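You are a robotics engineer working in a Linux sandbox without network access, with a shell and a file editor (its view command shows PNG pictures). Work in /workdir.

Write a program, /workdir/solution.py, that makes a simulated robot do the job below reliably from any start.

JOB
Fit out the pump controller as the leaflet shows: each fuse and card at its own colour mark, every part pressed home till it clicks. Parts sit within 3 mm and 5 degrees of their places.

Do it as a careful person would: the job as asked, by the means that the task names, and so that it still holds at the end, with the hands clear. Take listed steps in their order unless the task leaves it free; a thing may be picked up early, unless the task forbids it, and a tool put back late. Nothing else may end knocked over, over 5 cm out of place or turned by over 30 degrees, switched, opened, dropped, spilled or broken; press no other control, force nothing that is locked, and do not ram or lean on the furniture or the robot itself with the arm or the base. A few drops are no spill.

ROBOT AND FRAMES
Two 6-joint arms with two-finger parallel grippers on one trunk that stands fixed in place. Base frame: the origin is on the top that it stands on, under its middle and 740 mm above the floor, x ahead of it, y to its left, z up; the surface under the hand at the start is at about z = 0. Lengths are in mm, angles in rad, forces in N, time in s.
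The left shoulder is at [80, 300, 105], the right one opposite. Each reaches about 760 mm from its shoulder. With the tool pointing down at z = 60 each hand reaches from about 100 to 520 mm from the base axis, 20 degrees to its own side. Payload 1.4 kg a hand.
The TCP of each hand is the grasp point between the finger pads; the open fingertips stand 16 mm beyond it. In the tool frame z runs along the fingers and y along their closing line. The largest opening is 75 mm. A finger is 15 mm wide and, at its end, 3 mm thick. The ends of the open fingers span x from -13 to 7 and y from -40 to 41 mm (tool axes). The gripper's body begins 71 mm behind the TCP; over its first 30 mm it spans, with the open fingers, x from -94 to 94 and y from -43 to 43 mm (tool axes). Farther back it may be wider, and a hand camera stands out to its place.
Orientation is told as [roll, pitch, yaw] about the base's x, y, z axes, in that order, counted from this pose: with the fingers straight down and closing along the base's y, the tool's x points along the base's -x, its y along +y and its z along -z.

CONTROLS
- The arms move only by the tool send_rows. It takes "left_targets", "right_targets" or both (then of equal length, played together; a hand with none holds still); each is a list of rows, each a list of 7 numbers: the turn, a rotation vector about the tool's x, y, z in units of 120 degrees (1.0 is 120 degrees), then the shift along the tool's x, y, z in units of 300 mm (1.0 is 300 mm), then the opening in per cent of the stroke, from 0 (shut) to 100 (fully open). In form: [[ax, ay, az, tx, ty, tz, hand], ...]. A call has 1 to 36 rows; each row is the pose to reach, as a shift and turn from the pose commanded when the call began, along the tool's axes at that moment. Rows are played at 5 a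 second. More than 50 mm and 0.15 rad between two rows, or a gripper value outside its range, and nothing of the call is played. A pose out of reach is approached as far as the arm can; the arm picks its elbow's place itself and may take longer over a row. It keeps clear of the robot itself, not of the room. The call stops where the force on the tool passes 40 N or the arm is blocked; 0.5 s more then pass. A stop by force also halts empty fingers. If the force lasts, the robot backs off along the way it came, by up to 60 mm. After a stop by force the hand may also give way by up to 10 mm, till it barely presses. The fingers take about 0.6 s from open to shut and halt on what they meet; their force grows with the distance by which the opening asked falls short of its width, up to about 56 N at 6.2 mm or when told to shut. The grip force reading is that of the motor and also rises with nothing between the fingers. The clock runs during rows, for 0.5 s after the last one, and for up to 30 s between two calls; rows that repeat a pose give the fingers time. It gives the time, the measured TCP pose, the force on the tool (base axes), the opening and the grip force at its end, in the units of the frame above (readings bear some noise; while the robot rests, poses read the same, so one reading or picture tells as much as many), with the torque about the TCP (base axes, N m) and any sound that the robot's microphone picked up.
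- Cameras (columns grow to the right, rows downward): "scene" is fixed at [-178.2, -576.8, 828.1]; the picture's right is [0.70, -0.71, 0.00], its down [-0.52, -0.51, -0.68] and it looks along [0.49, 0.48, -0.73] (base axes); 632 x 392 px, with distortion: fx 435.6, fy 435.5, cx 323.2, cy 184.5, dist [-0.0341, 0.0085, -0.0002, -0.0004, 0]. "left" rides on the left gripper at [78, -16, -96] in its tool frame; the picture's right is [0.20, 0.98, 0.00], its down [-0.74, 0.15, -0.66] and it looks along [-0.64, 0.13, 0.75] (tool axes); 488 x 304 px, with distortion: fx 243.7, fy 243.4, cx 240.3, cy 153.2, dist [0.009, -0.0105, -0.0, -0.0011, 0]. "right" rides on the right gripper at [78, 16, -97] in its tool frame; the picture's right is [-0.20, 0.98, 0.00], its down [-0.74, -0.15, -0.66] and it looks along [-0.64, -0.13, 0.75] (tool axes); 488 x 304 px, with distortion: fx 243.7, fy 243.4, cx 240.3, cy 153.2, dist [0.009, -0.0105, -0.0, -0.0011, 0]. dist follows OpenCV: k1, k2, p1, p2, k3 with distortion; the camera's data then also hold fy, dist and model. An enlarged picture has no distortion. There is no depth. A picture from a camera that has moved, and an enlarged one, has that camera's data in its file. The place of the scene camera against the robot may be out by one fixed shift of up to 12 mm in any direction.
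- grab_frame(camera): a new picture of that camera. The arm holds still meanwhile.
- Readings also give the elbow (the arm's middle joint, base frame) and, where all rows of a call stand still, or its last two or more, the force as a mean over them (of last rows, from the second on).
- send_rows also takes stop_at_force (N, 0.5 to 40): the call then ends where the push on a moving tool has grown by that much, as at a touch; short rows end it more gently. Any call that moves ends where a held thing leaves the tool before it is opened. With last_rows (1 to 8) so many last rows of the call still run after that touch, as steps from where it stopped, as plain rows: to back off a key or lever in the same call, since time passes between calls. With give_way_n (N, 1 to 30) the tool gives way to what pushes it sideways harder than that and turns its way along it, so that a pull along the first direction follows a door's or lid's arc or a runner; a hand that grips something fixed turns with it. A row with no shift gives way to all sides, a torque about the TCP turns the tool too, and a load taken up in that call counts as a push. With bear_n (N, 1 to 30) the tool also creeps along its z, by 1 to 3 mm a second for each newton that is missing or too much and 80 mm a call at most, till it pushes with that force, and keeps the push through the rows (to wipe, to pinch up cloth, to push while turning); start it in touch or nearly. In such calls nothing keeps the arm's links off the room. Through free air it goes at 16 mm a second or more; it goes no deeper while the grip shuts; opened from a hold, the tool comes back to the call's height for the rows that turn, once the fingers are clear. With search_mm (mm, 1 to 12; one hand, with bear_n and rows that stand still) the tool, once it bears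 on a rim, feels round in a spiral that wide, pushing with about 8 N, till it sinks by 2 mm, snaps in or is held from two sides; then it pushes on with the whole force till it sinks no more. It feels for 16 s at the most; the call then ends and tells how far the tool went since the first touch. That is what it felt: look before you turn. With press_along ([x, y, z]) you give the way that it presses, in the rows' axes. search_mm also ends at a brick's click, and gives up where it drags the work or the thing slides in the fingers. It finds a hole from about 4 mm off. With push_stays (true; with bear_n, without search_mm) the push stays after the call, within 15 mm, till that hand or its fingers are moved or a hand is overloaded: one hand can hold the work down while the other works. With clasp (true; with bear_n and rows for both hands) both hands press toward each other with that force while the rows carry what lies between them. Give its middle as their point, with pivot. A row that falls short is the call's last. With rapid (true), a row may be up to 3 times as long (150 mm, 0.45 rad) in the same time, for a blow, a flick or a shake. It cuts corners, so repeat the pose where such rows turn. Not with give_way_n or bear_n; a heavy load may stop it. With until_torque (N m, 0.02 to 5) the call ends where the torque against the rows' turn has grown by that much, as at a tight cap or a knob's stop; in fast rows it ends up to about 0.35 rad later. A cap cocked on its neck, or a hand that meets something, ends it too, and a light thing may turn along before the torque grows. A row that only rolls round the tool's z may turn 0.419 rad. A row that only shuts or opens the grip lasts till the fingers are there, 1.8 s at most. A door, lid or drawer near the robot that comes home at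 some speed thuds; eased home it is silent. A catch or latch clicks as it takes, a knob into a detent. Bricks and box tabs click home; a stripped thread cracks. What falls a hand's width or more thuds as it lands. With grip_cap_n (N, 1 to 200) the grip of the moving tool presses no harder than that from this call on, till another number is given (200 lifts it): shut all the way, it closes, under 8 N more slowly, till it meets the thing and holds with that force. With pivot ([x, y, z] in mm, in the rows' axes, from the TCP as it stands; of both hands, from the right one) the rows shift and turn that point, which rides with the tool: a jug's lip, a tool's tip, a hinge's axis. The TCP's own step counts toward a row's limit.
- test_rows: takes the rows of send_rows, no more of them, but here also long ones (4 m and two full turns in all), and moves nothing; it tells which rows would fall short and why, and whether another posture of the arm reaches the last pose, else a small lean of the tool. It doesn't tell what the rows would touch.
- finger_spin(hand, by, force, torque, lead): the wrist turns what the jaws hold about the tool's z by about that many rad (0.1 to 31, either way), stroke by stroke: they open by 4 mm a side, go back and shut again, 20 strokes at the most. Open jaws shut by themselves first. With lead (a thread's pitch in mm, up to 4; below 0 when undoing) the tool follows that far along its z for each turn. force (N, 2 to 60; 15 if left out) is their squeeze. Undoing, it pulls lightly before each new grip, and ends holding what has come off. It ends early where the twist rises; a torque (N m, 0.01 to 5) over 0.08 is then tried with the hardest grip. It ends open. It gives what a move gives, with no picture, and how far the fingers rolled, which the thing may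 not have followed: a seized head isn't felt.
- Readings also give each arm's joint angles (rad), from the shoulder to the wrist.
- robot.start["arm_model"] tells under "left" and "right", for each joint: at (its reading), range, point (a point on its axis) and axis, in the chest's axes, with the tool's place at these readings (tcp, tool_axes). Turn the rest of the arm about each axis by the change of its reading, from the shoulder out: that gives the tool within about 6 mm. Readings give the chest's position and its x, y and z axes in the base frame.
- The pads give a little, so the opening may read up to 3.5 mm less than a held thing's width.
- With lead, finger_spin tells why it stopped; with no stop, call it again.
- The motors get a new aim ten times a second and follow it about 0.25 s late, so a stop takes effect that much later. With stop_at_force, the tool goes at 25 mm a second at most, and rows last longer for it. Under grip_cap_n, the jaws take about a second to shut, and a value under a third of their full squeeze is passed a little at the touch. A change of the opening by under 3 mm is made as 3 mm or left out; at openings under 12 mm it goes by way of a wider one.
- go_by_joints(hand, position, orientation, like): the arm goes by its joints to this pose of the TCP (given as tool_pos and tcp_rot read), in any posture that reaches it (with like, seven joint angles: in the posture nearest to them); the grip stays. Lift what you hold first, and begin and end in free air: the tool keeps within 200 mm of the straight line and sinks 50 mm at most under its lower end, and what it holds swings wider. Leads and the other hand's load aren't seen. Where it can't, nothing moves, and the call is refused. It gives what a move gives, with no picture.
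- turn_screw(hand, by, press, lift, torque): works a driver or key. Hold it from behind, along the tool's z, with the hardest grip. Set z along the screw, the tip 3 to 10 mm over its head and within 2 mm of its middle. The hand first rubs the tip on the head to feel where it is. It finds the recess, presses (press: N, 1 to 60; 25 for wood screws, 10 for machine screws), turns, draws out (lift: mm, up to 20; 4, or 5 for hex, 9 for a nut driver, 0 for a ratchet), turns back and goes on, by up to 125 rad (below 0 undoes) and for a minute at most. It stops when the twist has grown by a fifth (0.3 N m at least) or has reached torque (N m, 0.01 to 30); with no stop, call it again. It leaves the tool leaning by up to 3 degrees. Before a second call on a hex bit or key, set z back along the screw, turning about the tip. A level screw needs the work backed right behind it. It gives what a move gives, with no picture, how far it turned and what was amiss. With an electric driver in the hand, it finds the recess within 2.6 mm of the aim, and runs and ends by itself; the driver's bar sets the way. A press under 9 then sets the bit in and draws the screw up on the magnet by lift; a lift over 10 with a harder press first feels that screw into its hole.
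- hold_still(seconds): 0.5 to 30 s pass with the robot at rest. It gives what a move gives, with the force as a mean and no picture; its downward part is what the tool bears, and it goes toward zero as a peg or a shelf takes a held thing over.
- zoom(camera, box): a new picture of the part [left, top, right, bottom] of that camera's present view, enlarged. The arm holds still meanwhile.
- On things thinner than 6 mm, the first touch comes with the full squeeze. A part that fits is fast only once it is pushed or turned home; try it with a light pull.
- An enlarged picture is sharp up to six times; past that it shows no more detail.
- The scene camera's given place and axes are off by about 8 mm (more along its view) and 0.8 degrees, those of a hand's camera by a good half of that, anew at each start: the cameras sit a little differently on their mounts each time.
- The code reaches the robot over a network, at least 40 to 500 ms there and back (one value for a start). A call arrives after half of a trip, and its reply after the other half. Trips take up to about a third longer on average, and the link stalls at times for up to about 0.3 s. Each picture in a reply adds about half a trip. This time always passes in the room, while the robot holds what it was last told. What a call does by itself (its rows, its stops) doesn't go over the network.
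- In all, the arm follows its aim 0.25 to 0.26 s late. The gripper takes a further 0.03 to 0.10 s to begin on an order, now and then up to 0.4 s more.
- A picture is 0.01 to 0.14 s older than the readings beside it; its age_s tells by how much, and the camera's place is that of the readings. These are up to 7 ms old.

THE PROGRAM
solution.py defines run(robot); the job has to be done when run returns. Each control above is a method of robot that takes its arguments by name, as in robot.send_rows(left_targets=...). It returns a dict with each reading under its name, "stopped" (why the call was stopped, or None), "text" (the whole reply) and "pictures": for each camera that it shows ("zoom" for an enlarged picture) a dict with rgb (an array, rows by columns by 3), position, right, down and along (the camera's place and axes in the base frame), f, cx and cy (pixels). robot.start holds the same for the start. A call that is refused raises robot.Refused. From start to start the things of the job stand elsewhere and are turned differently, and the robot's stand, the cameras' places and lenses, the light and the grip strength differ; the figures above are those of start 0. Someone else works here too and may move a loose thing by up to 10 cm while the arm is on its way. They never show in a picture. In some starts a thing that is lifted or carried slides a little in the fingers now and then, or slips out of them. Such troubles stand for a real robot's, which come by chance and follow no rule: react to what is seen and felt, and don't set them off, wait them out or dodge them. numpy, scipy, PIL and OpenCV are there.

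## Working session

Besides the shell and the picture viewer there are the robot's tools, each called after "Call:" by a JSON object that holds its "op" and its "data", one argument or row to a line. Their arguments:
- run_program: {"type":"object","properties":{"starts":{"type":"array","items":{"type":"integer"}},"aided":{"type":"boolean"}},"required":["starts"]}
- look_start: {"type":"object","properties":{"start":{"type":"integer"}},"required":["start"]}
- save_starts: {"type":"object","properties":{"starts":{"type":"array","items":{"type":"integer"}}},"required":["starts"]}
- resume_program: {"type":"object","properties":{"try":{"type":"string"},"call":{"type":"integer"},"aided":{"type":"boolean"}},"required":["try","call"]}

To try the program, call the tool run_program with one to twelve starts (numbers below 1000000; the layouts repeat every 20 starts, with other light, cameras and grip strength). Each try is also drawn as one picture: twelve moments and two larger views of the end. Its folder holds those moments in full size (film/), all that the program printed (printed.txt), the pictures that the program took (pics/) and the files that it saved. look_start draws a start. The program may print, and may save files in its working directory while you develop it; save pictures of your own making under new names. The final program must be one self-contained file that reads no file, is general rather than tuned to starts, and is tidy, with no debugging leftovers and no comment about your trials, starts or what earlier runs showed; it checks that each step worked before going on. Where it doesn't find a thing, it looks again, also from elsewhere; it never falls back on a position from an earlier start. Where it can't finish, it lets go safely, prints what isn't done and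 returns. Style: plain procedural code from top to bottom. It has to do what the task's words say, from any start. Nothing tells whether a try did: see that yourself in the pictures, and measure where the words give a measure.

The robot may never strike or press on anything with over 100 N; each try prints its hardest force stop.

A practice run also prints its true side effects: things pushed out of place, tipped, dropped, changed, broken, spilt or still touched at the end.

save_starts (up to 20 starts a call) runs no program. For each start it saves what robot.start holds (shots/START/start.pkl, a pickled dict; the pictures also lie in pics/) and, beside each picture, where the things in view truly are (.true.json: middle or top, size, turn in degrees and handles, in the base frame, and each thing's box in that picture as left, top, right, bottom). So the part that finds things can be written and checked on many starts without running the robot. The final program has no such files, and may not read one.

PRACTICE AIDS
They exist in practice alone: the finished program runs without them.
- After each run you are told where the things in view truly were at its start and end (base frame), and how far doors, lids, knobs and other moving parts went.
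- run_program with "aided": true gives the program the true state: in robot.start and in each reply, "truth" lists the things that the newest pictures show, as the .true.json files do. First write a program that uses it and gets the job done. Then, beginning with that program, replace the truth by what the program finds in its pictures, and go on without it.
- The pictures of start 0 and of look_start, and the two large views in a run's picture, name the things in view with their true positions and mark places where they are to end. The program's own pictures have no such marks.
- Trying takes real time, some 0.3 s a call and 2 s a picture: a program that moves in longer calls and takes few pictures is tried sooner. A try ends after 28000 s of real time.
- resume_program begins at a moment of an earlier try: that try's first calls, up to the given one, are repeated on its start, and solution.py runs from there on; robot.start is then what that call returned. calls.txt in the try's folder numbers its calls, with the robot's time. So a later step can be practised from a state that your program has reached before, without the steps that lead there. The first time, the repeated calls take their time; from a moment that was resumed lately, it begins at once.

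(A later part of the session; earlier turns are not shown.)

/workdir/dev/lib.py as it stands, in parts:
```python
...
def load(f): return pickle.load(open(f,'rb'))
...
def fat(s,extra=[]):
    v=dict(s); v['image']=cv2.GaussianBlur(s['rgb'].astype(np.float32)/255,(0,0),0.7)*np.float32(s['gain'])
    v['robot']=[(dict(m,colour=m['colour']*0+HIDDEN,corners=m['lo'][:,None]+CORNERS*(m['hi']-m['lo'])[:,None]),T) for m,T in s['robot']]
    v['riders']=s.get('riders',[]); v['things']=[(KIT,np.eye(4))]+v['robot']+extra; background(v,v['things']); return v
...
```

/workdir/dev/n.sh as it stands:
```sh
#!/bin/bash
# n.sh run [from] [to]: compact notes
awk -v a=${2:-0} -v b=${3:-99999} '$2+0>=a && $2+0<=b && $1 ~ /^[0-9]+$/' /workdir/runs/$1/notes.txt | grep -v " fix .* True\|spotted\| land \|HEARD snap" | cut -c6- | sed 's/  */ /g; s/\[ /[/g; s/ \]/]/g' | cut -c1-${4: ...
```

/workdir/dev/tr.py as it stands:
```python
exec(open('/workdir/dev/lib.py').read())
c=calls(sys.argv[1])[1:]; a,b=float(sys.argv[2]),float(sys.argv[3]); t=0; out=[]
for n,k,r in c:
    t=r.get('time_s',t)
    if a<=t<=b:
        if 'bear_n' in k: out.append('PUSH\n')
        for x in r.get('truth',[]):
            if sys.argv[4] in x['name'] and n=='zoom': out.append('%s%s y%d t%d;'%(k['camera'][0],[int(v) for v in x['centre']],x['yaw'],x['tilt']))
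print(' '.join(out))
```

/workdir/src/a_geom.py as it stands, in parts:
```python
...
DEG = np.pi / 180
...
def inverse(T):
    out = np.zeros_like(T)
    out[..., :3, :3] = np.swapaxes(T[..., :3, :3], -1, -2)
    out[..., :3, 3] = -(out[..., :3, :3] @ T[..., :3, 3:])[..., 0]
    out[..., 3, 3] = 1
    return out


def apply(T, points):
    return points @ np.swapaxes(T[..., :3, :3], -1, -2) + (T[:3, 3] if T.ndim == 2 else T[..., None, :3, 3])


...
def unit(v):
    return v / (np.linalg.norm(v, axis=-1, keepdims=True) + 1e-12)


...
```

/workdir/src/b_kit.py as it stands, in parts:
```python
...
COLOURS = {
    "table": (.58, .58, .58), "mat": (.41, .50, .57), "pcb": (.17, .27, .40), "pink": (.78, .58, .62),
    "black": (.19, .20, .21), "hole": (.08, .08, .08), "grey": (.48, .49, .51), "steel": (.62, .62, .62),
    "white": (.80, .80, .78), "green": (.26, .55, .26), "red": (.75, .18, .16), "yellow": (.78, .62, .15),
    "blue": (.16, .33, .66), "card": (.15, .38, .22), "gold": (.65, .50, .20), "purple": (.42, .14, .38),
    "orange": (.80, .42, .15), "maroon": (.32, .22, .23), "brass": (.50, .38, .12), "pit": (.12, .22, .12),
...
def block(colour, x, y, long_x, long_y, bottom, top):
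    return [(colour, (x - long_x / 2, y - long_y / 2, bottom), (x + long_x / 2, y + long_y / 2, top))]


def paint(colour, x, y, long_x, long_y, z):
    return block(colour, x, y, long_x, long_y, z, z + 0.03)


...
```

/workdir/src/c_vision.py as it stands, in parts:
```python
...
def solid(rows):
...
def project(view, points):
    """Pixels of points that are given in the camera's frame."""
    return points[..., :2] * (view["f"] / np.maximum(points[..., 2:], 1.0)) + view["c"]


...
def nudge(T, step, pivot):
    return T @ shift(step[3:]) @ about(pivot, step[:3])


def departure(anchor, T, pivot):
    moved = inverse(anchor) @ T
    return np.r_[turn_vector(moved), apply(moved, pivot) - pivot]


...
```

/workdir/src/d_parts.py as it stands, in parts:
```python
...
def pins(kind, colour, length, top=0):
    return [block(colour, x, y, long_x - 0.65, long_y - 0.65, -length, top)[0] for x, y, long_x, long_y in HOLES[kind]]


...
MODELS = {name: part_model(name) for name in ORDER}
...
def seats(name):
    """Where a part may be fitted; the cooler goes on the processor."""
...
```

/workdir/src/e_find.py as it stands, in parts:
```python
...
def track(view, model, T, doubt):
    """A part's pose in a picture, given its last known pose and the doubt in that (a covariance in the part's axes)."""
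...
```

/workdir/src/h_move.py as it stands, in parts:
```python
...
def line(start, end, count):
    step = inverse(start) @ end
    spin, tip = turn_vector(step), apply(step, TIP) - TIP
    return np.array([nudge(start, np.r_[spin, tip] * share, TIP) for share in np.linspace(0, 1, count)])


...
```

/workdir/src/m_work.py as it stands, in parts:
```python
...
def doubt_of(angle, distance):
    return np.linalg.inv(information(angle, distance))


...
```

```bash
cd /workdir && ls runs/024_start51/snaps | awk -F_ '$1>=344 && $1<=358' | tr '\n' ' '; cat dev/sh.py | head -20; python dev/sh.py 024_start51:344,345,348,349,351,354,351r,354r 024_start54:57,59,66,66r; python dev/tr.py 024_start51 2140 2210 relay | tail -8;  python dev/tr.py 024_start54 296 340 converter | tail
```

```text
344_track.jpg 345_track.jpg 346_track.jpg 347_track.jpg 348_track.jpg 349_track.jpg 351_track.jpg 354_watch.jpg 356_track.jpg 358_watch.jpg import sys,glob,cv2,numpy as np
# sh.py out run:n run:n ...  (snaps if there, else raw pics)
ims=[]
for a in sys.argv[1:]:
    run,ns=a.split(':')
    for n in ns.split(','):
        raw=n.endswith('r'); n=int(n.rstrip('r'))
        f=([] if raw else sorted(glob.glob(f'/workdir/runs/{run}/snaps/{n:03d}_*'))) or sorted(glob.glob(f'/workdir/runs/{run}/pics/*zoom*.png'),key=lambda f:int(f.split('/')[-1].split('_')[0]))[n-1:n]
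        im=cv2.resize(cv2.imread(f[0]),(488,304)); im=np.uint8(255*(im/255)**.8); cv2.putText(im,f'{run[-2:]} {n}',(4,14),0,.5,(0,255,255),1); ims.append(im)
c=3 if len(ims)>4 else 2
while len(ims)%c: ims.append(ims[0]*0)
cv2.imwrite('/workdir/v/s.png',np.vstack([np.hstack(ims[i:i+c]) for i in range(0,len(ims),c)]))
r[488, -272, 21] y-148 t90; r[208, 85, 139] y-9 t69; r[384, -150, 42] y-89 t1; r[384, -114, 42] y-90 t1; r[488, -272, 21] y-148 t90; r[383, -186, 72] y-90 t6; r[384, -150, 42] y-89 t1; r[384, -114, 42] y-90 t1; r[488, -272, 21] y-148 t90; r[383, -186, 72] y-90 t6; r[384, -150, 42] y-89 t1; r[384, -114, 42] y-90 t1; r[488, -272, 21] y-148 t90; r[384, -186, 56] y-90 t11; r[384, -150, 42] y-89 t1; r[384, -114, 42] y-90 t1; l[488, -272, 21] y-148 t90; l[384, -187, 56] y-91 t11; l[384, -150, 42] y-89 t1; l[384, -114, 42] y-90 t1; l[488, -272, 21] y-148 t90; l[384, -187, 56] y-91 t11; l[384, -150, 42] y-89 t1; l[384, -114, 42] y-90 t1; r[489, -272, 21] y-136 t90; r[385, -186, 55] y-91 t12; r[384, -150, 42] y-89 t1; r[384, -114, 42] y-90 t1; r[489, -272, 21] y-148 t90; r[381, -184, 55] y-91 t13; r[384, -150, 42] y-89 t1; r[384, -114, 42] y-90 t1;
r[495, 45, 55] y28 t0; r[384, -216, 60] y-90 t0; r[384, -216, 60] y-90 t0; r[385, -219, 46] y-90 t0; r[384, -220, 41] y-90 t1; r[384, -220, 41] y-90 t1; r[384, -218, 41] y-90 t1; r[385, -217, 41] y-90 t1; r[384, -218, 41] y-90 t1; r[384, -220, 47] y-90 t0;
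```

View /workdir/v/s.png

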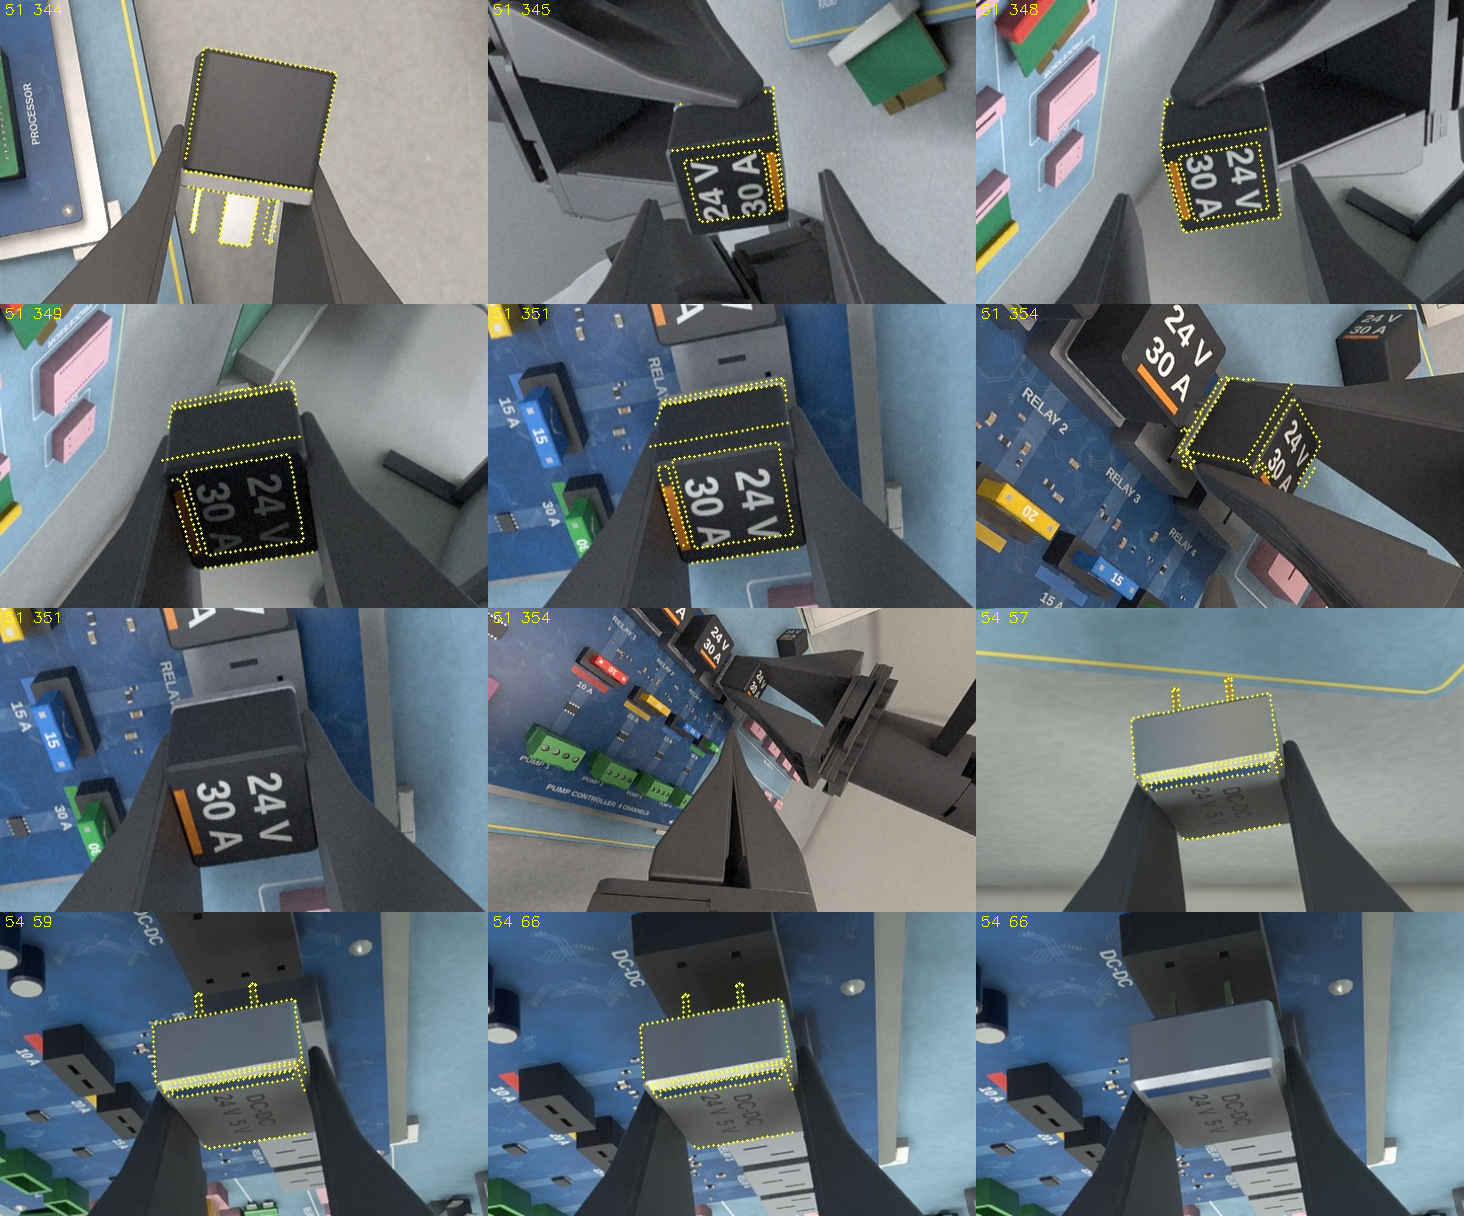

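```bash
cd /workdir && cat src/d_parts.py; grep -n "^def " src/c_vision.py src/e_find.py | cut -c1-140
```

```text
# ---------------------------------------------------------------- the parts, as boxes
# A part's frame has its origin where it meets the top of its socket, and the kit's axes once it is fitted.

CHIP = 0, -1.6, 22, 38


def pins(kind, colour, length, top=0):
    return [block(colour, x, y, long_x - 0.65, long_y - 0.65, -length, top)[0] for x, y, long_x, long_y in HOLES[kind]]


def part_rows(kind, own):
    if kind == "fuse":
        return block(own, 0, 0, 4.3, 18.2, 0, 9.4) + block(own, 0, 0, 5.05, 19, 9.4, 11.9) + pins(kind, "metal", 7.1)
    if kind == "plug":
        rows = block("green", 0, 0, 6.35, 18.8, -7.9, 0) + block("green", -1.9, 0, 13.9, 20.3, 0, 12.5) + block("green", -1.2, 0, 12.5, 20.3, 12.5, 15)
        for y in np.arange(-1.5, 2) * 5.08:
            rows += paint("pit", -1.1, y, 3.2, 3.2, 15) + block("pit", -8.86, y, 0.03, 3.4, 4.8, 8.2)
        return rows
    if kind == "relay":
        return (block("grey", 0, 0, 25.5, 25.5, 0, 3) + block("black", 0, 0, 25.3, 25.3, 3, 25.9) + pins(kind, "metal", 10.9)
                + paint("print", 0.5, 0, 19, 19, 25.9) + paint("orange", -11, 0, 1.9, 16.8, 25.9))
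    if kind == "card":
        return block("card", 0, 0, 1.6, 64, 0, 26.9) + block(own, 0, 0, 10.9, 63.6, 26.9, 35.8) + pins(kind, "gold", 7.8)
    if kind == "converter":
        return (block("metal", 0, 0, 24.8, 31.8, 0.4, 12) + block("label", 0, 0, 22.9, 29.9, 12, 12.9)
                + paint("blue", 0, 12.9, 21, 2.8, 12.9) + pins(kind, "gold", 7, 0.4))
    if kind == "wireless":
        return block("purple", 0, 0, 34, 25, 2, 3.7) + block("metal", -3.05, 0, 19.8, 14.8, 3.7, 8.9) + pins(kind, "gold", 7, 4.7)
    if kind == "processor":
        rows = block("card", 0, 0, 34, 55.8, 2, 3.7) + block("black", *CHIP, 3.7, 10.9) + block("metal", 0, 24.2, 7.2, 7.7, 3.7, 6.2)
        for _, y, long_x, long_y in HOLES["cooler"]:
            rows += paint("hole", 0, CHIP[1] + y, long_x, long_y, 10.9)
        return rows + paint("metal", *CHIP[:2], 17.2, 17.2, 10.9) + pins(kind, "gold", 7, 4.7)
    fins = [block("brass", 0, y, 21.9, 1.55, 2.85, 14.8)[0] for y in np.linspace(-18.25, 18.25, 9)]
    return block("brass", 0, 0, 21.9, 38, 0, 2.85) + fins + pins(kind, "black", 6)


def skin(model, step):
    """Points all over a model's boxes."""
    points = []
    for low, high in zip(model["lo"][model["hard"]], model["hi"][model["hard"]]):
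        ticks = [np.linspace(a, b, int(np.ceil((b - a) / step)) + 1) if b - a > 1.3 else [(a + b) / 2] for a, b in zip(low, high)]
        grid = np.stack(np.meshgrid(*ticks), -1).reshape(-1, 3)
        points.append(grid[(np.minimum(grid - low, high - grid) < 0.7).any(1)])
    return np.concatenate(points)


def part_model(name):
    """Twins are the turns that leave a part as it is; mistakes are those that a picture may confuse with it."""
    kind = name.split()[-1]
    model = solid(part_rows(kind, name.split()[0]))
    middle, half = model["middle"], pose(turn(np.pi * EZ))
    mistakes = {"relay": [pose(turn(k * np.pi / 2 * EZ)) for k in (1, 2, 3)], "fuse": [about(middle, np.pi * EY)],
                "cooler": [about(middle, np.pi * EY)], "plug": [about(middle, np.pi * axis) for axis in (EX, EZ)]}
    return dict(model, kind=kind, skin=skin(model, 5), twins=[np.eye(4), half][:1 + (kind in ("fuse", "cooler"))],
                mistakes=mistakes.get(kind, [about(middle, np.pi * EZ)]))


ORDER = (["wireless", "converter", "processor", "cooler"] + [colour + " fuse" for colour in FUSE_COLOURS]
         + ["plug"] * 4 + ["relay"] * 4 + [colour + " card" for colour in CARD_COLOURS])
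MODELS = {name: part_model(name) for name in ORDER}
KIT = solid(kit_rows())
ON_BOARD = (np.abs(KIT["ends"][..., :2]) < BOARD_SIZE / 2).all((1, 2))
BOARD = dict(KIT, ends=KIT["ends"][ON_BOARD], owner=KIT["owner"][ON_BOARD])
GROUND = {key: KIT[key][KIT["hard"]] for key in ("lo", "hi")}


def seats(name):
    """Where a part may be fitted; the cooler goes on the processor."""
    kind = MODELS[name]["kind"]
    if kind == "cooler":
        return [seats("processor")[0] @ shift(0, CHIP[1], 10.9)]
    places = [shift(top) for each, top, _ in SOCKETS if each == kind]
    marks = {"fuse": FUSE_COLOURS, "card": CARD_COLOURS}.get(kind)
    return [places[marks.index(name.split()[0])]] if marks else places
src/c_vision.py:7:def solid(rows):
src/c_vision.py:21:def project(view, points):
src/c_vision.py:26:def cast(view, scene, pixels):
src/c_vision.py:63:def shaded(view, hit):
src/c_vision.py:69:def outline(view, scene, index, spacing):
src/c_vision.py:103:def sample(image, pixels):
src/c_vision.py:108:def match_edges(view, line, reach):
src/c_vision.py:129:def edge_rows(view, T, line, pivot):
src/c_vision.py:137:def nudge(T, step, pivot):
src/c_vision.py:141:def departure(anchor, T, pivot):
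src/c_vision.py:146:def robust_step(rows, offsets, weights, reach, prior, drift):
src/c_vision.py:156:def staged(model, T, others):
src/c_vision.py:161:def fit_edges(shots, model, T, prior, reaches, pivot, anchor=None, spacing=7):
src/c_vision.py:184:def pixel_grid(view, step):
src/c_vision.py:190:def tones(colours):
src/c_vision.py:195:def best_turn(view, scene, spread):
src/c_vision.py:216:def tone_model(colour):
src/c_vision.py:230:def likelihood(tone, colour):
src/c_vision.py:236:def odds(tone, known, colour):
src/c_vision.py:241:def placed(things, camera):
src/c_vision.py:246:def background(view, things, fingers=()):
src/e_find.py:8:def sphere(count):
src/e_find.py:14:def facing(direction):
src/e_find.py:20:def pooled(image, factor):
src/e_find.py:25:def templates(name):
src/e_find.py:47:def evidence(view, colours):
src/e_find.py:52:def rough_poses(view, name, place, count):
src/e_find.py:102:def information(angle, distance):
src/e_find.py:106:def shots_of(views, model, T):
src/e_find.py:122:def appraise(shots, model, T):
src/e_find.py:148:def ground(points):
src/e_find.py:155:def lowered(model, T, eye):
src/e_find.py:164:def refine(views, model, T, reaches=(0.8, 0.5, 0.3)):
src/e_find.py:177:def plausibility(model, T):
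src/e_find.py:186:def ranked(model, fits):
src/e_find.py:195:def identify(views, name, place, count=6):
src/e_find.py:203:def weigh(views, name, place, known):
src/e_find.py:217:def edge_maps(view, blur):
src/e_find.py:227:def scan(shot, model, anchor, doubt, count):
src/e_find.py:262:def track(view, model, T, doubt):
```

```bash
cd /workdir && sed -n '/^def outline/,$p' src/c_vision.py; sed -n '/^def track/,/^def [a-su-z]/p' src/e_find.py
```

```text
def outline(view, scene, index, spacing):
    """Points on the visible edges of one thing, with the colours that are expected on either side."""
    model, T = scene[index]
    ends = apply(T, model["ends"])
    a, b = ends[:, 0], ends[:, 1]
    height, width = view["rgb"].shape[:2]
    t0, t1 = np.zeros(len(a)), np.ones(len(a))
    for side in ((view["f"], 0, view["c"][0] - 3), (-view["f"], 0, width - 4 - view["c"][0]),
                 (0, view["f"], view["c"][1] - 3), (0, -view["f"], height - 4 - view["c"][1])):
        da, db = a @ side, b @ side
        cut = da / (da - db + 1e-9)
        t0 = np.where(da < 0, np.maximum(t0, np.where(db < 0, 2, cut)), t0)
        t1 = np.where(db < 0, np.minimum(t1, cut), t1)
    a, b = a + (b - a) * t0[:, None], a + (b - a) * t1[:, None]
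    run = project(view, b) - project(view, a)
    length = np.where(t1 > t0, np.linalg.norm(run, axis=1), 0)
    count = np.where(length > 3, np.maximum(length // spacing, 1), 0).astype(int)
    edge = np.repeat(np.arange(len(a)), count)
    part = (np.arange(len(edge)) - (np.cumsum(count) - count)[edge] + 0.5) / count[edge]
    part = part * a[edge, 2] / (part * a[edge, 2] + (1 - part) * b[edge, 2])
    points = a[edge] + (b - a)[edge] * part[:, None]
    pixels, across = project(view, points), unit(run)[edge][:, ::-1] * (1, -1)
    hit = cast(view, scene, np.r_[pixels - across * 1.2, pixels + across * 1.2])
    n = len(edge)
    own = ((hit["thing"] == index) & (hit["box"] == np.tile(model["owner"][edge], 2))).reshape(2, n)
    offset = (hit["depth"].reshape(2, n) - points[:, 2]) / (points[:, 2] / view["f"])
    colour, normal = hit["colour"].reshape(2, n), hit["normal"].reshape(2, n, 3)
    crease = (normal[0] * normal[1]).sum(1) < 0.9
    keep = (own & (np.abs(offset) < 6)).any(0) & (offset > -6).all(0) & ((colour[0] != colour[1]) | crease)
    keep &= (colour != HIDDEN).all(0)
    expected = np.diff(shaded(view, hit).reshape(2, n, 3), axis=0)[0] * ~FICKLE[colour].any(0)[:, None]
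    return dict(points=apply(inverse(T), points[keep]), pixels=pixels[keep], across=across[keep], change=expected[keep])


def sample(image, pixels):
    flat = pixels.reshape(len(pixels), -1, 2).astype(np.float32)
    return cv2.remap(image, flat, None, cv2.INTER_LINEAR, borderMode=cv2.BORDER_REPLICATE).reshape(*pixels.shape[:-1], -1)


def match_edges(view, line, reach):
    """For each outline point: how far across it the picture shows the edge, and how clearly."""
    steps = np.arange(-reach - 2, reach + 3)
    along = line["across"][:, ::-1] * (1, -1)
    grid = (line["pixels"][:, None, None] + steps[:, None, None] * line["across"][:, None, None]
            + np.array([-1.5, 0, 1.5])[:, None] * along[:, None, None])
    profile = sample(view["image"], grid).mean(2)
    change = (profile[:, 2:] - profile[:, :-2]) / (profile[:, 2:] + profile[:, :-2] + 0.5).mean(2, keepdims=True) ** 0.5
    size = np.linalg.norm(change, axis=2)
    expected = line["change"]
    sure = np.clip(np.linalg.norm(expected, axis=1) / 0.3 - 0.4, 0, 1)[:, None]
    agree = (unit(change) * unit(expected)[:, None]).sum(2)
    peak = (size[:, 1:-1] >= size[:, :-2]) & (size[:, 1:-1] > size[:, 2:])
    clear = (size / (size + 0.06) * (1 - sure * np.clip(0.8 - agree, 0, 1)))[:, 1:-1] * peak
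    best = (clear * np.exp(-0.5 * (steps[2:-2] / (0.5 + reach)) ** 2)).argmax(1)
    rows = np.arange(len(best))
    left, mid, right = size[rows, best], size[rows, best + 1], size[rows, best + 2]
    fine = np.clip(0.5 * (right - left) / np.maximum(2 * mid - left - right, 1e-6), -0.5, 0.5)
    return steps[2:-2][best] + fine, clear[rows, best]


def edge_rows(view, T, line, pivot):
    """How the outline's points move across it as the thing turns about a pivot and shifts, in its own axes."""
    points = apply(T, line["points"])
    pull = np.c_[line["across"], -(line["across"] * points[:, :2]).sum(1) / points[:, 2]] * (view["f"] / points[:, 2:])
    pull = pull @ T[:3, :3]
    return np.c_[np.cross(line["points"] - pivot, pull), pull]


def nudge(T, step, pivot):
    return T @ shift(step[3:]) @ about(pivot, step[:3])


def departure(anchor, T, pivot):
    moved = inverse(anchor) @ T
    return np.r_[turn_vector(moved), apply(moved, pivot) - pivot]


def robust_step(rows, offsets, weights, reach, prior, drift):
    """The step that best explains the matched edges, weighed against a prior information matrix."""
    step = np.zeros(6)
    for scale in (reach, reach / 2 + 0.2, reach / 3 + 0.3, reach / 4 + 0.3):
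        w = weights / (1 + ((offsets - rows @ step) / scale) ** 2) ** 2
        info = rows.T @ (rows * w[:, None]) / (0.5 + reach / 4) ** 2
        step = np.linalg.solve(info + prior, rows.T @ (w * offsets) / (0.5 + reach / 4) ** 2 - prior @ drift)
    return step, info


def staged(model, T, others):
    """A scene with one thing first, then the fingers that ride with it, then the rest."""
    return [(model, T)] + [(rider, T @ place) for rider, place in model.get("riders", [])] + others


def fit_edges(shots, model, T, prior, reaches, pivot, anchor=None, spacing=7):
    """Refine a thing's pose. A shot is (view, camera pose, the other things in the camera's frame)."""
    anchor = T if anchor is None else anchor
    support, info, count = 0.0, np.zeros((6, 6)), 0
    for reach in reaches:
        rows, offsets, weights = [], [], []
        for view, camera, others in shots:
            local = inverse(camera) @ T
            line = outline(view, staged(model, local, others), 0, spacing)
            if len(line["pixels"]):
                offset, clear = match_edges(view, line, reach)
                rows.append(edge_rows(view, local, line, pivot))
                offsets.append(offset)
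                weights.append(clear ** 2)
        if not rows:
            return dict(T=T, support=0.0, info=np.zeros((6, 6)), count=0)
        rows, offsets, weights = np.concatenate(rows), np.concatenate(offsets), np.concatenate(weights)
        step, info = robust_step(rows, offsets, weights, reach, prior, departure(anchor, T, pivot))
        T = nudge(T, step, pivot)
        support, count = np.mean(np.sqrt(weights) * np.exp(-0.5 * ((offsets - rows @ step) / 1.2) ** 2)), len(offsets)
    return dict(T=T, support=support, info=info, count=count)


def pixel_grid(view, step):
    height, width = view["rgb"].shape[:2]
    rows, columns = np.mgrid[step / 2:height:step, step / 2:width:step]
    return np.c_[columns.ravel(), rows.ravel()]


def tones(colours):
    """Two measures of hue and one of brightness, each in units of its usual scatter."""
    return np.log(colours + 0.04) @ np.array([[7, 0, -7], [-3.5, 7, -3.5], [0.7, 0.7, 0.7]], np.float32).T


def best_turn(view, scene, spread):
    """The turn of the camera, by up to spread degrees, that lays the scene's colours best on the picture."""
    pixels = pixel_grid(view, 13)
    hit = cast(view, scene, pixels)
    keep = hit["colour"] != HIDDEN
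    rays, expected = np.c_[(pixels - view["c"]) / view["f"], np.ones(len(pixels))][keep], tones(shaded(view, hit))[keep]
    image = tones(cv2.GaussianBlur(view["image"], (0, 0), 2.0))
    size, best = np.array(image.shape[1::-1]), np.zeros(3)
    for span, count in ((spread, int(spread / 1.5) * 2 + 1), (1.0, 5)):
        turns = best + DEG * np.array(list(itertools.product(np.linspace(-span, span, count), repeat=3)))
        flat = project(view, rays @ Rotation.from_rotvec(turns).as_matrix().transpose(0, 2, 1) * 100)
        inside = ((flat > 0) & (flat < size - 1)).all(2)
        miss = sample(image, flat) - expected
        miss -= np.median(miss[:, ::3], axis=1)[:, None]
        fit = np.exp(-0.5 * (miss ** 2).sum(2))
        best = turns[((fit * inside).sum(1) / (inside.sum(1) + 1)).argmax()]
    return pose(turn(-best))


# ---------------------------------------------------------------- colours

def tone_model(colour):
    """Middle and inverse scatter of a colour's tones under shade and sheen."""
    shade, scatter = (0.92, 0.22) if colour <= MAT else (0.68, 0.8 if FICKLE[colour] else 0.42)
    middle = tones(ALBEDO[colour] * shade)
    light = tones(ALBEDO[colour] * shade * np.exp(scatter)) - middle
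    sheen = middle * (1, 1, 0) * (0.1 if colour <= MAT else 0.17)
    noise = np.array([0.3, 0.16, 0.1]) * (1 if colour <= MAT else 1.1 + 0.12 / ALBEDO[colour].mean())
    return middle, np.linalg.cholesky(np.linalg.inv(np.outer(light, light) + np.outer(sheen, sheen) + np.diag(noise ** 2)))


TONE_MIDDLE, TONE_SCALE = (np.array(column, np.float32) for column in zip(*map(tone_model, range(len(COLOURS)))))
TONE_HEIGHT = np.linalg.det(TONE_SCALE) / 15


def likelihood(tone, colour):
    miss = tone - TONE_MIDDLE[colour]
    miss = miss @ TONE_SCALE[colour] if np.ndim(colour) == 0 else np.einsum("...i,...ij->...j", miss, TONE_SCALE[colour])
    return TONE_HEIGHT[colour] * (1 + np.einsum("...i,...i->...", miss, miss) / 5) ** -4 + np.float32(2e-4)


def odds(tone, known, colour):
    """How much better pixels fit a colour than what is known to be there; mirroring or printed faces may look like anything."""
    return np.clip(np.log(likelihood(tone, colour) / known), np.where(FICKLE[colour], -0.3, -3), 3)


def placed(things, camera):
    to_camera = inverse(camera)
    return [(model, to_camera @ T) for model, T in things]


def background(view, things, fingers=()):
    """On the halved picture: how well each pixel fits the known things, where bare ground has edges, and where a part could show."""
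    height, width = (np.array(view["rgb"].shape[:2]) // 2)
    rows, columns = np.mgrid[:height, :width]
    pixels, camera = np.c_[columns.ravel(), rows.ravel()] * 2 + 0.5, view["camera"]
    scene = placed(things, camera)
    hits = [cast(view, scene, chunk) for chunk in np.array_split(pixels, 6)]
    colour = np.concatenate([hit["colour"] for hit in hits]).reshape(height, width)
    rays = np.c_[(pixels - view["c"]) / view["f"], np.ones(len(pixels))] @ camera[:3, :3].T
    foot = (camera[:3, 3] - rays * camera[2, 3] / np.minimum(rays[:, 2:], -1e-3)).reshape(height, width, 3)
    bench = (foot[..., :2] > BENCH[0]).all(2) & (foot[..., :2] < BENCH[1]).all(2)
    small = cv2.resize(view["image"][:height * 2, :width * 2], (width, height), interpolation=cv2.INTER_AREA)
    plain = (colour <= MAT) & bench
    if plain.sum() > 200:
        gain = np.float32(np.median(ALBEDO[colour[plain]].sum(1) / (small[plain].sum(1) + 0.01)) * 0.95)
        view["image"], small = view["image"] * gain, small * gain
    tone = tones(small)
    known = np.full((height, width), 2e-4, np.float32)
    for index in np.unique(colour[colour != HIDDEN]):
        near = cv2.dilate(np.uint8(colour == index), np.ones((3, 3))) > 0
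        known[near] = np.maximum(known[near], likelihood(tone[near], index))
    known += 0.02 * likelihood(tone, list(COLOURS).index("grey"))
    known[~bench] += 0.03
    near = cast(view, placed(fingers, camera), pixels)["thing"].reshape(height, width) >= 0
    known[near] += sum(likelihood(tone[near], list(COLOURS).index(name)) for name in ("black", "print")) / 2
    free = cv2.erode(np.uint8(colour != HIDDEN), np.ones((3, 3)))
    bare = sum(cv2.erode(np.uint8(colour == index), np.ones((5, 5))) for index in (TABLE, MAT))
    busy = np.clip(cv2.morphologyEx(tone[..., 2], cv2.MORPH_GRADIENT, np.ones((3, 3))) * 7 - 1.2, 0, 3) * bare
    view.update(tone=tone, known=known, busy=busy, open=free.astype(np.float32))
def track(view, model, T, doubt):
    """A part's pose in a picture, given its last known pose and the doubt in that (a covariance in the part's axes)."""
    model = dict(model, riders=view["riders"])
    shots, prior, middle, fits = shots_of([view], model, T), np.linalg.inv(doubt), model["middle"], []
    sight = middle - apply(inverse(T), view["camera"][:3, 3])
    reaches = [int(2 + view["f"] / np.linalg.norm(sight) * reach) for reach in (0.6, 0.5, 0.4, 0.3, 0.2, 0.2)]
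    for guess in scan(shots[0], model, T, doubt, 3) + [T]:
        fit = fit_edges(shots, model, guess, prior * 2, reaches, middle, T, reaches[1])
        fits.append(dict(fit, **appraise(shots, model, fit["T"])))
    fit = max(fits, key=lambda each: each["score"])
    flaws = np.linalg.inv(information(20 / np.linalg.norm(model["size"]), 0.12))
    flaws[3:, 3:] += np.outer(sight, sight) * (0.22 / np.linalg.norm(model["size"])) ** 2
    trust = np.linalg.inv(4 * np.eye(6) + fit["info"] @ flaws)
    doubt = np.linalg.inv(prior + trust @ fit["info"])
    step = doubt @ trust @ (fit["info"] + 2 * prior) @ departure(T, fit["T"], middle)
    return dict(fit, seen=fit["T"], T=nudge(T, step, middle), doubt=doubt)
```

```bash
cd /workdir && sed -n 1,20p src/c_vision.py; grep -n '"print"\|FICKLE =' src/*.py | cut -c1-200; cat dev/tw.py | head -30; sed -n '/^def appraise/,/^def ground/p;/^def scan/,/^def track/p' src/e_find.py
```

```text
# ---------------------------------------------------------------- drawing the models into a view

CORNERS = np.array(list(itertools.product((0, 1), repeat=3)))
EDGES = np.array([(a, b) for a in range(8) for b in range(a) if np.abs(CORNERS[a] - CORNERS[b]).sum() == 1])


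def solid(rows):
    lo = np.array([row[1] for row in rows], float)
    hi = np.array([row[2] for row in rows], float)
    corners = lo[:, None] + CORNERS * (hi - lo)[:, None]
    hard = (hi - lo).min(1) > 0.2
    ends = corners[:, EDGES].reshape(-1, 2, 3)
    owner = np.repeat(np.arange(len(rows)), 12)
    thin = (hi - lo).argmin(1)[owner]
    keep = hard[owner] | (np.tile(CORNERS[EDGES].min(1), (len(rows), 1))[np.arange(len(owner)), thin] == 1)
    return dict(lo=lo, hi=hi, corners=corners, hard=hard, ends=ends[keep], owner=owner[keep],
                colour=np.array([list(COLOURS).index(row[0]) for row in rows]),
                middle=(lo.min(0) + hi.max(0)) / 2, size=hi.max(0) - lo.min(0))


src/b_kit.py:10:    "metal": (.62, .62, .62), "label": (.72, .72, .71), "print": (.40, .40, .41), "hidden": (.15, .15, .15)}
src/b_kit.py:13:FICKLE = np.isin(list(COLOURS), ("metal", "gold", "label", "print"))
src/c_vision.py:270:    known[near] += sum(likelihood(tone[near], list(COLOURS).index(name)) for name in ("black", "print")) / 2
src/d_parts.py:21:                + paint("print", 0.5, 0, 19, 19, 25.9) + paint("orange", -11, 0, 1.9, 16.8, 25.9))
from lib import *
G=load('groups.pkl'); rows=[]
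kinds=sys.argv[1].split(',')
for n in (2,4,8,12):
    Cl=load(f'../runs/010_start{n}/close.pk'); groups={}
    for nm,P,v in Cl: groups.setdefault((myname(nm),tuple(P)),[]).append(v)
    for (nm,P),vs in groups.items():
        if nm.split()[-1] not in kinds: continue
        P=np.array(P); model=MODELS[nm]; lab=[g['T'] for g in G if g['s']==n and g['name']==nm and np.linalg.norm(g['P']-P)<5]
        V=[]; known=[]; line=[]; t=time.time()
        for v in vs:
            V.append(fat(v)); F=weigh(V,nm,P+(2,-2,0),known); known=[f['T'] for f in F[:4]]
            a=min(gap(F[0]['T']@tw,lab[0])[1] for tw in model['twins']) if lab else -1
            line.append('%3.0f w%4.0f m%.2f c%.1f s%.2f'%(a,F[0]['worth'],F[1]['worth']/F[0]['worth'],F[0]['colour'],F[0]['support']))
        print(n,nm[:9].ljust(9),' | '.join(line),F[0]['T'][2,:3],'%.1fs'%(time.time()-t),flush=True)
        rows.append(np.hstack([crop(v,model,refine([v],model,F[0]['T'])['T'],150) for v in V]+[np.zeros((150,150*(4-len(V)),3),np.uint8)]))
if len(rows)%2: rows.append(rows[0]*0)
cv2.imwrite('o.png',np.hstack([np.vstack(rows[0::2]),np.vstack(rows[1::2])])[...,::-1])
def appraise(shots, model, T):
    """How well a pose explains the pictures: in all, and on average over its faces and its edges."""
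    score, faces, edges = 0.0, [np.zeros(1)], [np.zeros(1)]
    for view, camera, others in shots:
        local = inverse(camera) @ T
        scene = staged(model, local, others)
        flat = project(view, apply(local, model["corners"].reshape(-1, 3))) / 2
        low, high = np.maximum(flat.min(0), 0).astype(int), np.minimum(flat.max(0) + 1, view["known"].shape[::-1]).astype(int)
        if (high <= low).any():
            continue
        stride = int(np.sqrt(np.prod(high - low) / 1500)) + 1
        rows, columns = (grid.ravel() for grid in np.mgrid[low[1]:high[1]:stride, low[0]:high[0]:stride])
        hit = cast(view, scene, np.c_[columns, rows] * 2 + 0.5)
        own = (hit["thing"] == 0) & (view["open"][rows, columns] > 0)
        rows, columns = rows[own], columns[own]
        faces.append(odds(view["tone"][rows, columns], view["known"][rows, columns], hit["colour"][own]))
        scale = view["f"] / np.linalg.norm(apply(local, model["middle"]))
        line = outline(view, scene, 0, 2 + scale / 2)
        score += faces[-1].sum() * (2 * stride) ** 2
        if len(line["pixels"]):
            offset, clear = match_edges(view, line, 2 + int(scale / 3))
            edges.append(clear * np.exp(-0.5 * (offset / (0.8 + 0.15 * scale)) ** 2))
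            score += (edges[-1] - 0.2).sum() * (2 + scale / 2) * (6 + 6 * scale)
    return dict(score=score, colour=np.concatenate(faces).mean(), support=np.concatenate(edges).mean())


def ground(points):
def scan(shot, model, anchor, doubt, count):
    """Try many poses within the doubt round a pose; the few that lay the part's outline and colours best on the picture."""
    view, camera, others = shot
    local, middle, chance = inverse(camera) @ anchor, model["middle"], np.random.default_rng(0)
    scale, prior = view["f"] / np.linalg.norm(apply(local, middle)), np.linalg.inv(doubt)
    colours = np.unique(model["colour"])
    votes, best = evidence(view, colours), np.zeros((1, 6))
    for tries, stride, blur in ((3000, 100, 1.1), (1500, 0.8, 0.7), (1500, 0.4, 0.45), (1000, 0.2, 0.3), (1000, 0.1, 0.2)):
        now = nudge(local, best[0], middle)
        line = outline(view, staged(model, now, others), 0, 2 + scale / 2)
        line = some(line, chance.permutation(len(line["points"]))[:160])
        pixels = project(view, apply(now, middle + chance.uniform(-0.5, 0.5, (120, 3)) * model["size"]))
        hit = cast(view, staged(model, now, others), pixels)
        own, n = hit["thing"] == 0, len(line["points"])
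        if n < 5 or not own.any():
            break
        faces = apply(inverse(now), (np.c_[(pixels - view["c"]) / view["f"], np.ones(len(pixels))] * hit["depth"][:, None])[own])
        way = np.round(np.arctan2(line["across"][:, 1], line["across"][:, 0]) * 6 / np.pi).astype(int) % 6
        rows = edge_rows(view, now, line, middle) / (stride * scale)
        root = np.linalg.cholesky(np.linalg.inv(prior * (0.7 if stride > 1 else 2) + rows.T @ rows / n * 3))
        steps = np.r_[best, best[chance.integers(len(best), size=tries)] + chance.normal(size=(tries, 6)) @ root.T]
        turns = np.float32(local[:3, :3] @ Rotation.from_rotvec(steps[:, :3]).as_matrix())
        seen = np.float32(np.r_[line["points"], faces] - middle) @ turns.transpose(0, 2, 1) + np.float32(apply(local, middle + steps[:, 3:]))[:, None]
        u, v = np.moveaxis(np.clip(project(view, seen) + 0.5, 0, np.array(votes.shape[1::-1]) * 2 - 1).astype(int), -1, 0)
        edges = (edge_maps(view, 1 + blur * scale)[way, v[:, :n], u[:, :n]] - 0.3) * view["open"][v[:, :n] // 2, u[:, :n] // 2]
        hues = votes[v[:, n:] // 2, u[:, n:] // 2, np.searchsorted(colours, hit["colour"][own])]
        score = edges.mean(1) + 0.1 * hues.mean(1) - 0.003 * (steps @ prior * steps).sum(1)
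        best = steps[np.argsort(-score)[:40]]
    found = []
    for step in best:
        if len(found) < count and all((step - other) @ prior @ (step - other) > 0.25 for other in found):
            found.append(step)
    return [nudge(anchor, step, middle) for step in found]


def track(view, model, T, doubt):
```

```bash
cd /workdir/dev && cat > rl.py <<'EOF'
exec(open('lib.py').read())
def views(run,kind=None):
    f=open(f'/workdir/runs/{run}/views.pk','rb')
    while 1:
        try: tag,name,T,v,things=pickle.load(f)
        except Exception: return
        if kind is None or MODELS[name]['kind']==kind: yield tag,name,T,v,things
def opened(v,things):
    return fat(dict(v,rgb=cv2.imdecode(v['rgb'],1)),[(MODELS[n],P) for n,P in things])
if __name__=='__main__':
    ims=[]
    for run in ('024_start53','024_start58','024_start59','024_start52'):
        k=0
        for tag,name,T,v,things in views(run,'relay'):
            loc=inverse(v['camera'])@T
            if unit(loc[:3,3])@loc[:3,2]<-0.85 and tag=='track' and min(np.linalg.norm(T[:3,3]-S[:3,3]) for S in seats('relay'))<1.5 and k<3:
                k+=1; rgb=cv2.imdecode(v['rgb'],1)
                g=np.arange(-15,15,.1); x,y=np.meshgrid(g,-g); P=np.stack([x,y,x*0+25.9],-1)
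                S=min(seats('relay'),key=lambda S:np.linalg.norm(T[:3,3]-S[:3,3]))
                im=cv2.remap(rgb,np.float32(project(v,apply(loc,P.reshape(-1,3))).reshape(300,300,2)),None,cv2.INTER_CUBIC)
                im=np.uint8(255*(im/255)**.6)
                for a in (-12.65,12.65): cv2.line(im,(int(150+a*10),0),(int(150+a*10),8),(255,255,0)); cv2.line(im,(0,int(150+a*10)),(8,int(150+a*10)),(255,255,0))
                for a in range(-10,11,5): cv2.line(im,(150+a*10,292),(150+a*10,299),(255,0,0)); cv2.line(im,(292,150+a*10),(299,150+a*10),(255,0,0))
                ims.append(im)
    while len(ims)%4: ims.append(ims[0]*0)
    cv2.imwrite('/workdir/v/s.png',np.vstack([np.hstack(ims[i:i+4]) for i in range(0,len(ims),4)])[...,::-1])
EOF
python rl.py
```

```text
(no output)
```

View /workdir/v/s.png

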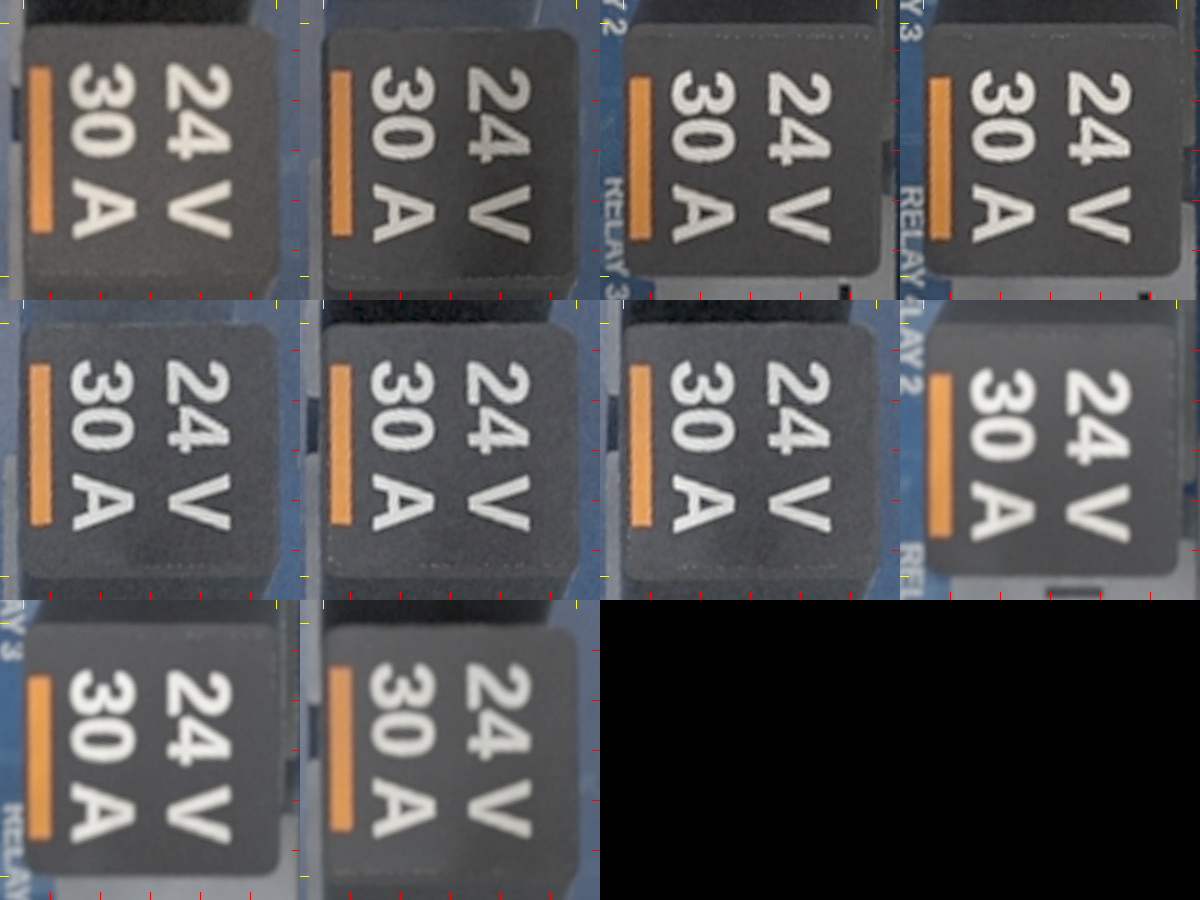

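```bash
cd /workdir/dev && cat > rl2.py <<'EOF'
exec(open('rl.py').read().split("if __name__")[0])
snap=lambda *a:None
body=block("grey", 0, 0, 25.5, 25.5, 0, 3) + block("black", 0, 0, 25.3, 25.3, 3, 25.9) + pins("relay", "metal", 10.9)
st=paint("orange", -10.9, 0, 2.2, 16.4, 25.9)
def mk(rows): return dict(MODELS['relay'],**solid(rows))
two=paint("print",-4.65,0,6.2,17,25.9)+paint("print",4.95,0,6.2,17,25.9)
V=dict(A=MODELS['relay'],C=mk(body+st+two),D=mk(body+st+[r for x in (-4.65,4.95) for r in paint("print",x,3.7,6.2,9.6,25.9)+paint("print",x,-5.75,6.2,5.7,25.9)]))
b=mk(body+st+two); k=b['colour'][b['owner']]!=list(COLOURS).index('print'); V['B']=dict(b,ends=b['ends'][k],owner=b['owner'][k])
rng=np.random.default_rng(0); out={k:[] for k in V}
for run in sys.argv[1:]:
    for tag,name,T,v,things in views(run,'relay'):
        loc=inverse(v['camera'])@T
        if tag=='study' or T[2,3]<33 or unit(loc[:3,3])@loc[:3,2]>-0.3: continue
        special=run[-2:]=='51' and v['n'] in (345,348,349,351,354)
        if not special and (run[-2:]=='51' or rng.random()>.3): continue
        view=opened(v,things); m=MODELS['relay']['middle']; starts=[nudge(T,rng.normal(0,1,6)*([3*DEG]*3+[1.5]*3),m) for _ in range(3)]
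        line=''
        for k,model in V.items():
            F=[track(view,model,S,doubt_of(5,3)) for S in starts]; d=np.array([departure(T,f['seen'],m)/([DEG]*3+[1]*3) for f in F])
            sc=np.abs(d-np.median(d,0)).max(0); best=int(np.argmax([f['score'] for f in F]))
            out[k].append(np.r_[np.linalg.norm(sc[:3]),np.linalg.norm(sc[3:]),F[best]['support'],F[best]['colour'],np.linalg.norm(d[best,:3])])
            line+=' | %s %.1f %.1f s%.2f d%.1f'%(k,*out[k][-1][[0,1,2,4]])
        if special: print(run[-2:],v['n'],line,flush=True)
for k in V: o=np.array(out[k]); print(k,len(o),'mean',o.mean(0),'p90',np.percentile(o,90,0))
EOF
(python rl2.py 024_start51 024_start52 024_start53 > a.txt &  python rl2.py 024_start55 024_start59 024_start54 > b.txt; wait); cat a.txt b.txt
```

```text
51 345  | A 1.8 3.8 s0.40 d2.5 | C 2.4 1.5 s0.53 d1.7 | D 0.5 0.1 s0.52 d1.4 | B 4.6 1.6 s0.56 d3.7
51 348  | A 0.1 0.0 s0.46 d0.1 | C 0.1 0.0 s0.59 d0.8 | D 0.1 0.0 s0.57 d0.6 | B 0.1 0.0 s0.67 d0.1
51 349  | A 0.4 0.1 s0.37 d4.1 | C 4.8 2.0 s0.48 d4.6 | D 10.6 4.3 s0.46 d8.0 | B 5.1 2.2 s0.57 d4.6
51 351  | A 3.4 1.3 s0.46 d0.2 | C 8.1 3.7 s0.55 d8.5 | D 1.1 0.3 s0.54 d8.5 | B 0.9 0.2 s0.63 d8.5
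51 354  | A 1.0 0.1 s0.60 d10.1 | C 0.3 0.1 s0.68 d12.6 | D 0.3 0.1 s0.67 d12.6 | B 3.4 2.7 s0.68 d12.8
A 21 mean [2.51 1.71 0.46 1.76 2.79] p90 [5.37 4.3  0.54 2.64 7.21]
C 21 mean [2.41 1.24 0.54 1.77 2.93] p90 [6.44 3.72 0.62 2.8  8.54]
D 21 mean [1.92 0.92 0.54 1.77 2.51] p90 [5.92 3.91 0.6  2.8  7.99]
B 21 mean [1.95 1.11 0.61 1.8  2.33] p90 [5.09 3.26 0.68 2.82 4.63]
A 22 mean [1.68 0.8  0.52 1.72 1.39] p90 [3.19 2.46 0.63 2.73 3.16]
C 22 mean [0.78 0.62 0.57 1.7  0.96] p90 [1.65 1.19 0.67 2.72 2.79]
D 22 mean [0.73 0.67 0.56 1.7  1.22] p90 [1.37 1.13 0.67 2.71 2.93]
B 22 mean [1.12 0.68 0.62 1.7  0.93] p90 [1.73 1.64 0.69 2.71 2.31]
```

```bash
cd /workdir && dev/n.sh 024_start54 303 400 150 | grep -v "aimed\|stage" | head -70
```

```text
 304.9 p59 in hand 0.48 0.28 305 [-0.33 0.01 -0.02 -0.39 -0.32 0.38] 0.00
 337.3 p65 PUSH converter 0 False 6.64 [-0.31 -0.63 0.57 -0.32 0.82 6.64] (0, 0)
 338.6 p66 in hand 0.47 0.08 300 [-0.04 -0.07 -0.4 -0.66 -0.44 0.79] 0.00
 359.5 p68 PUSH converter 1 False 6.32 [-0.33 -0.22 0.35 -0.62 -0.02 6.32] (0, 0)
 362.2 p69 in hand 0.47 0.17 305 [-0. -0.04 -0.41 -0.19 -0.46 0.25] 0.00
 397.1 p77 PUSH converter 2 False 6.01 [-0.4 -0.4 0.2 0.72 -0.68 6.01] (1.1, 0)
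 398.6 p78 in hand 0.47 0.03 306 [-0.2 -0.1 -0.42 0.08 -0.49 -0.16] 0.00
```

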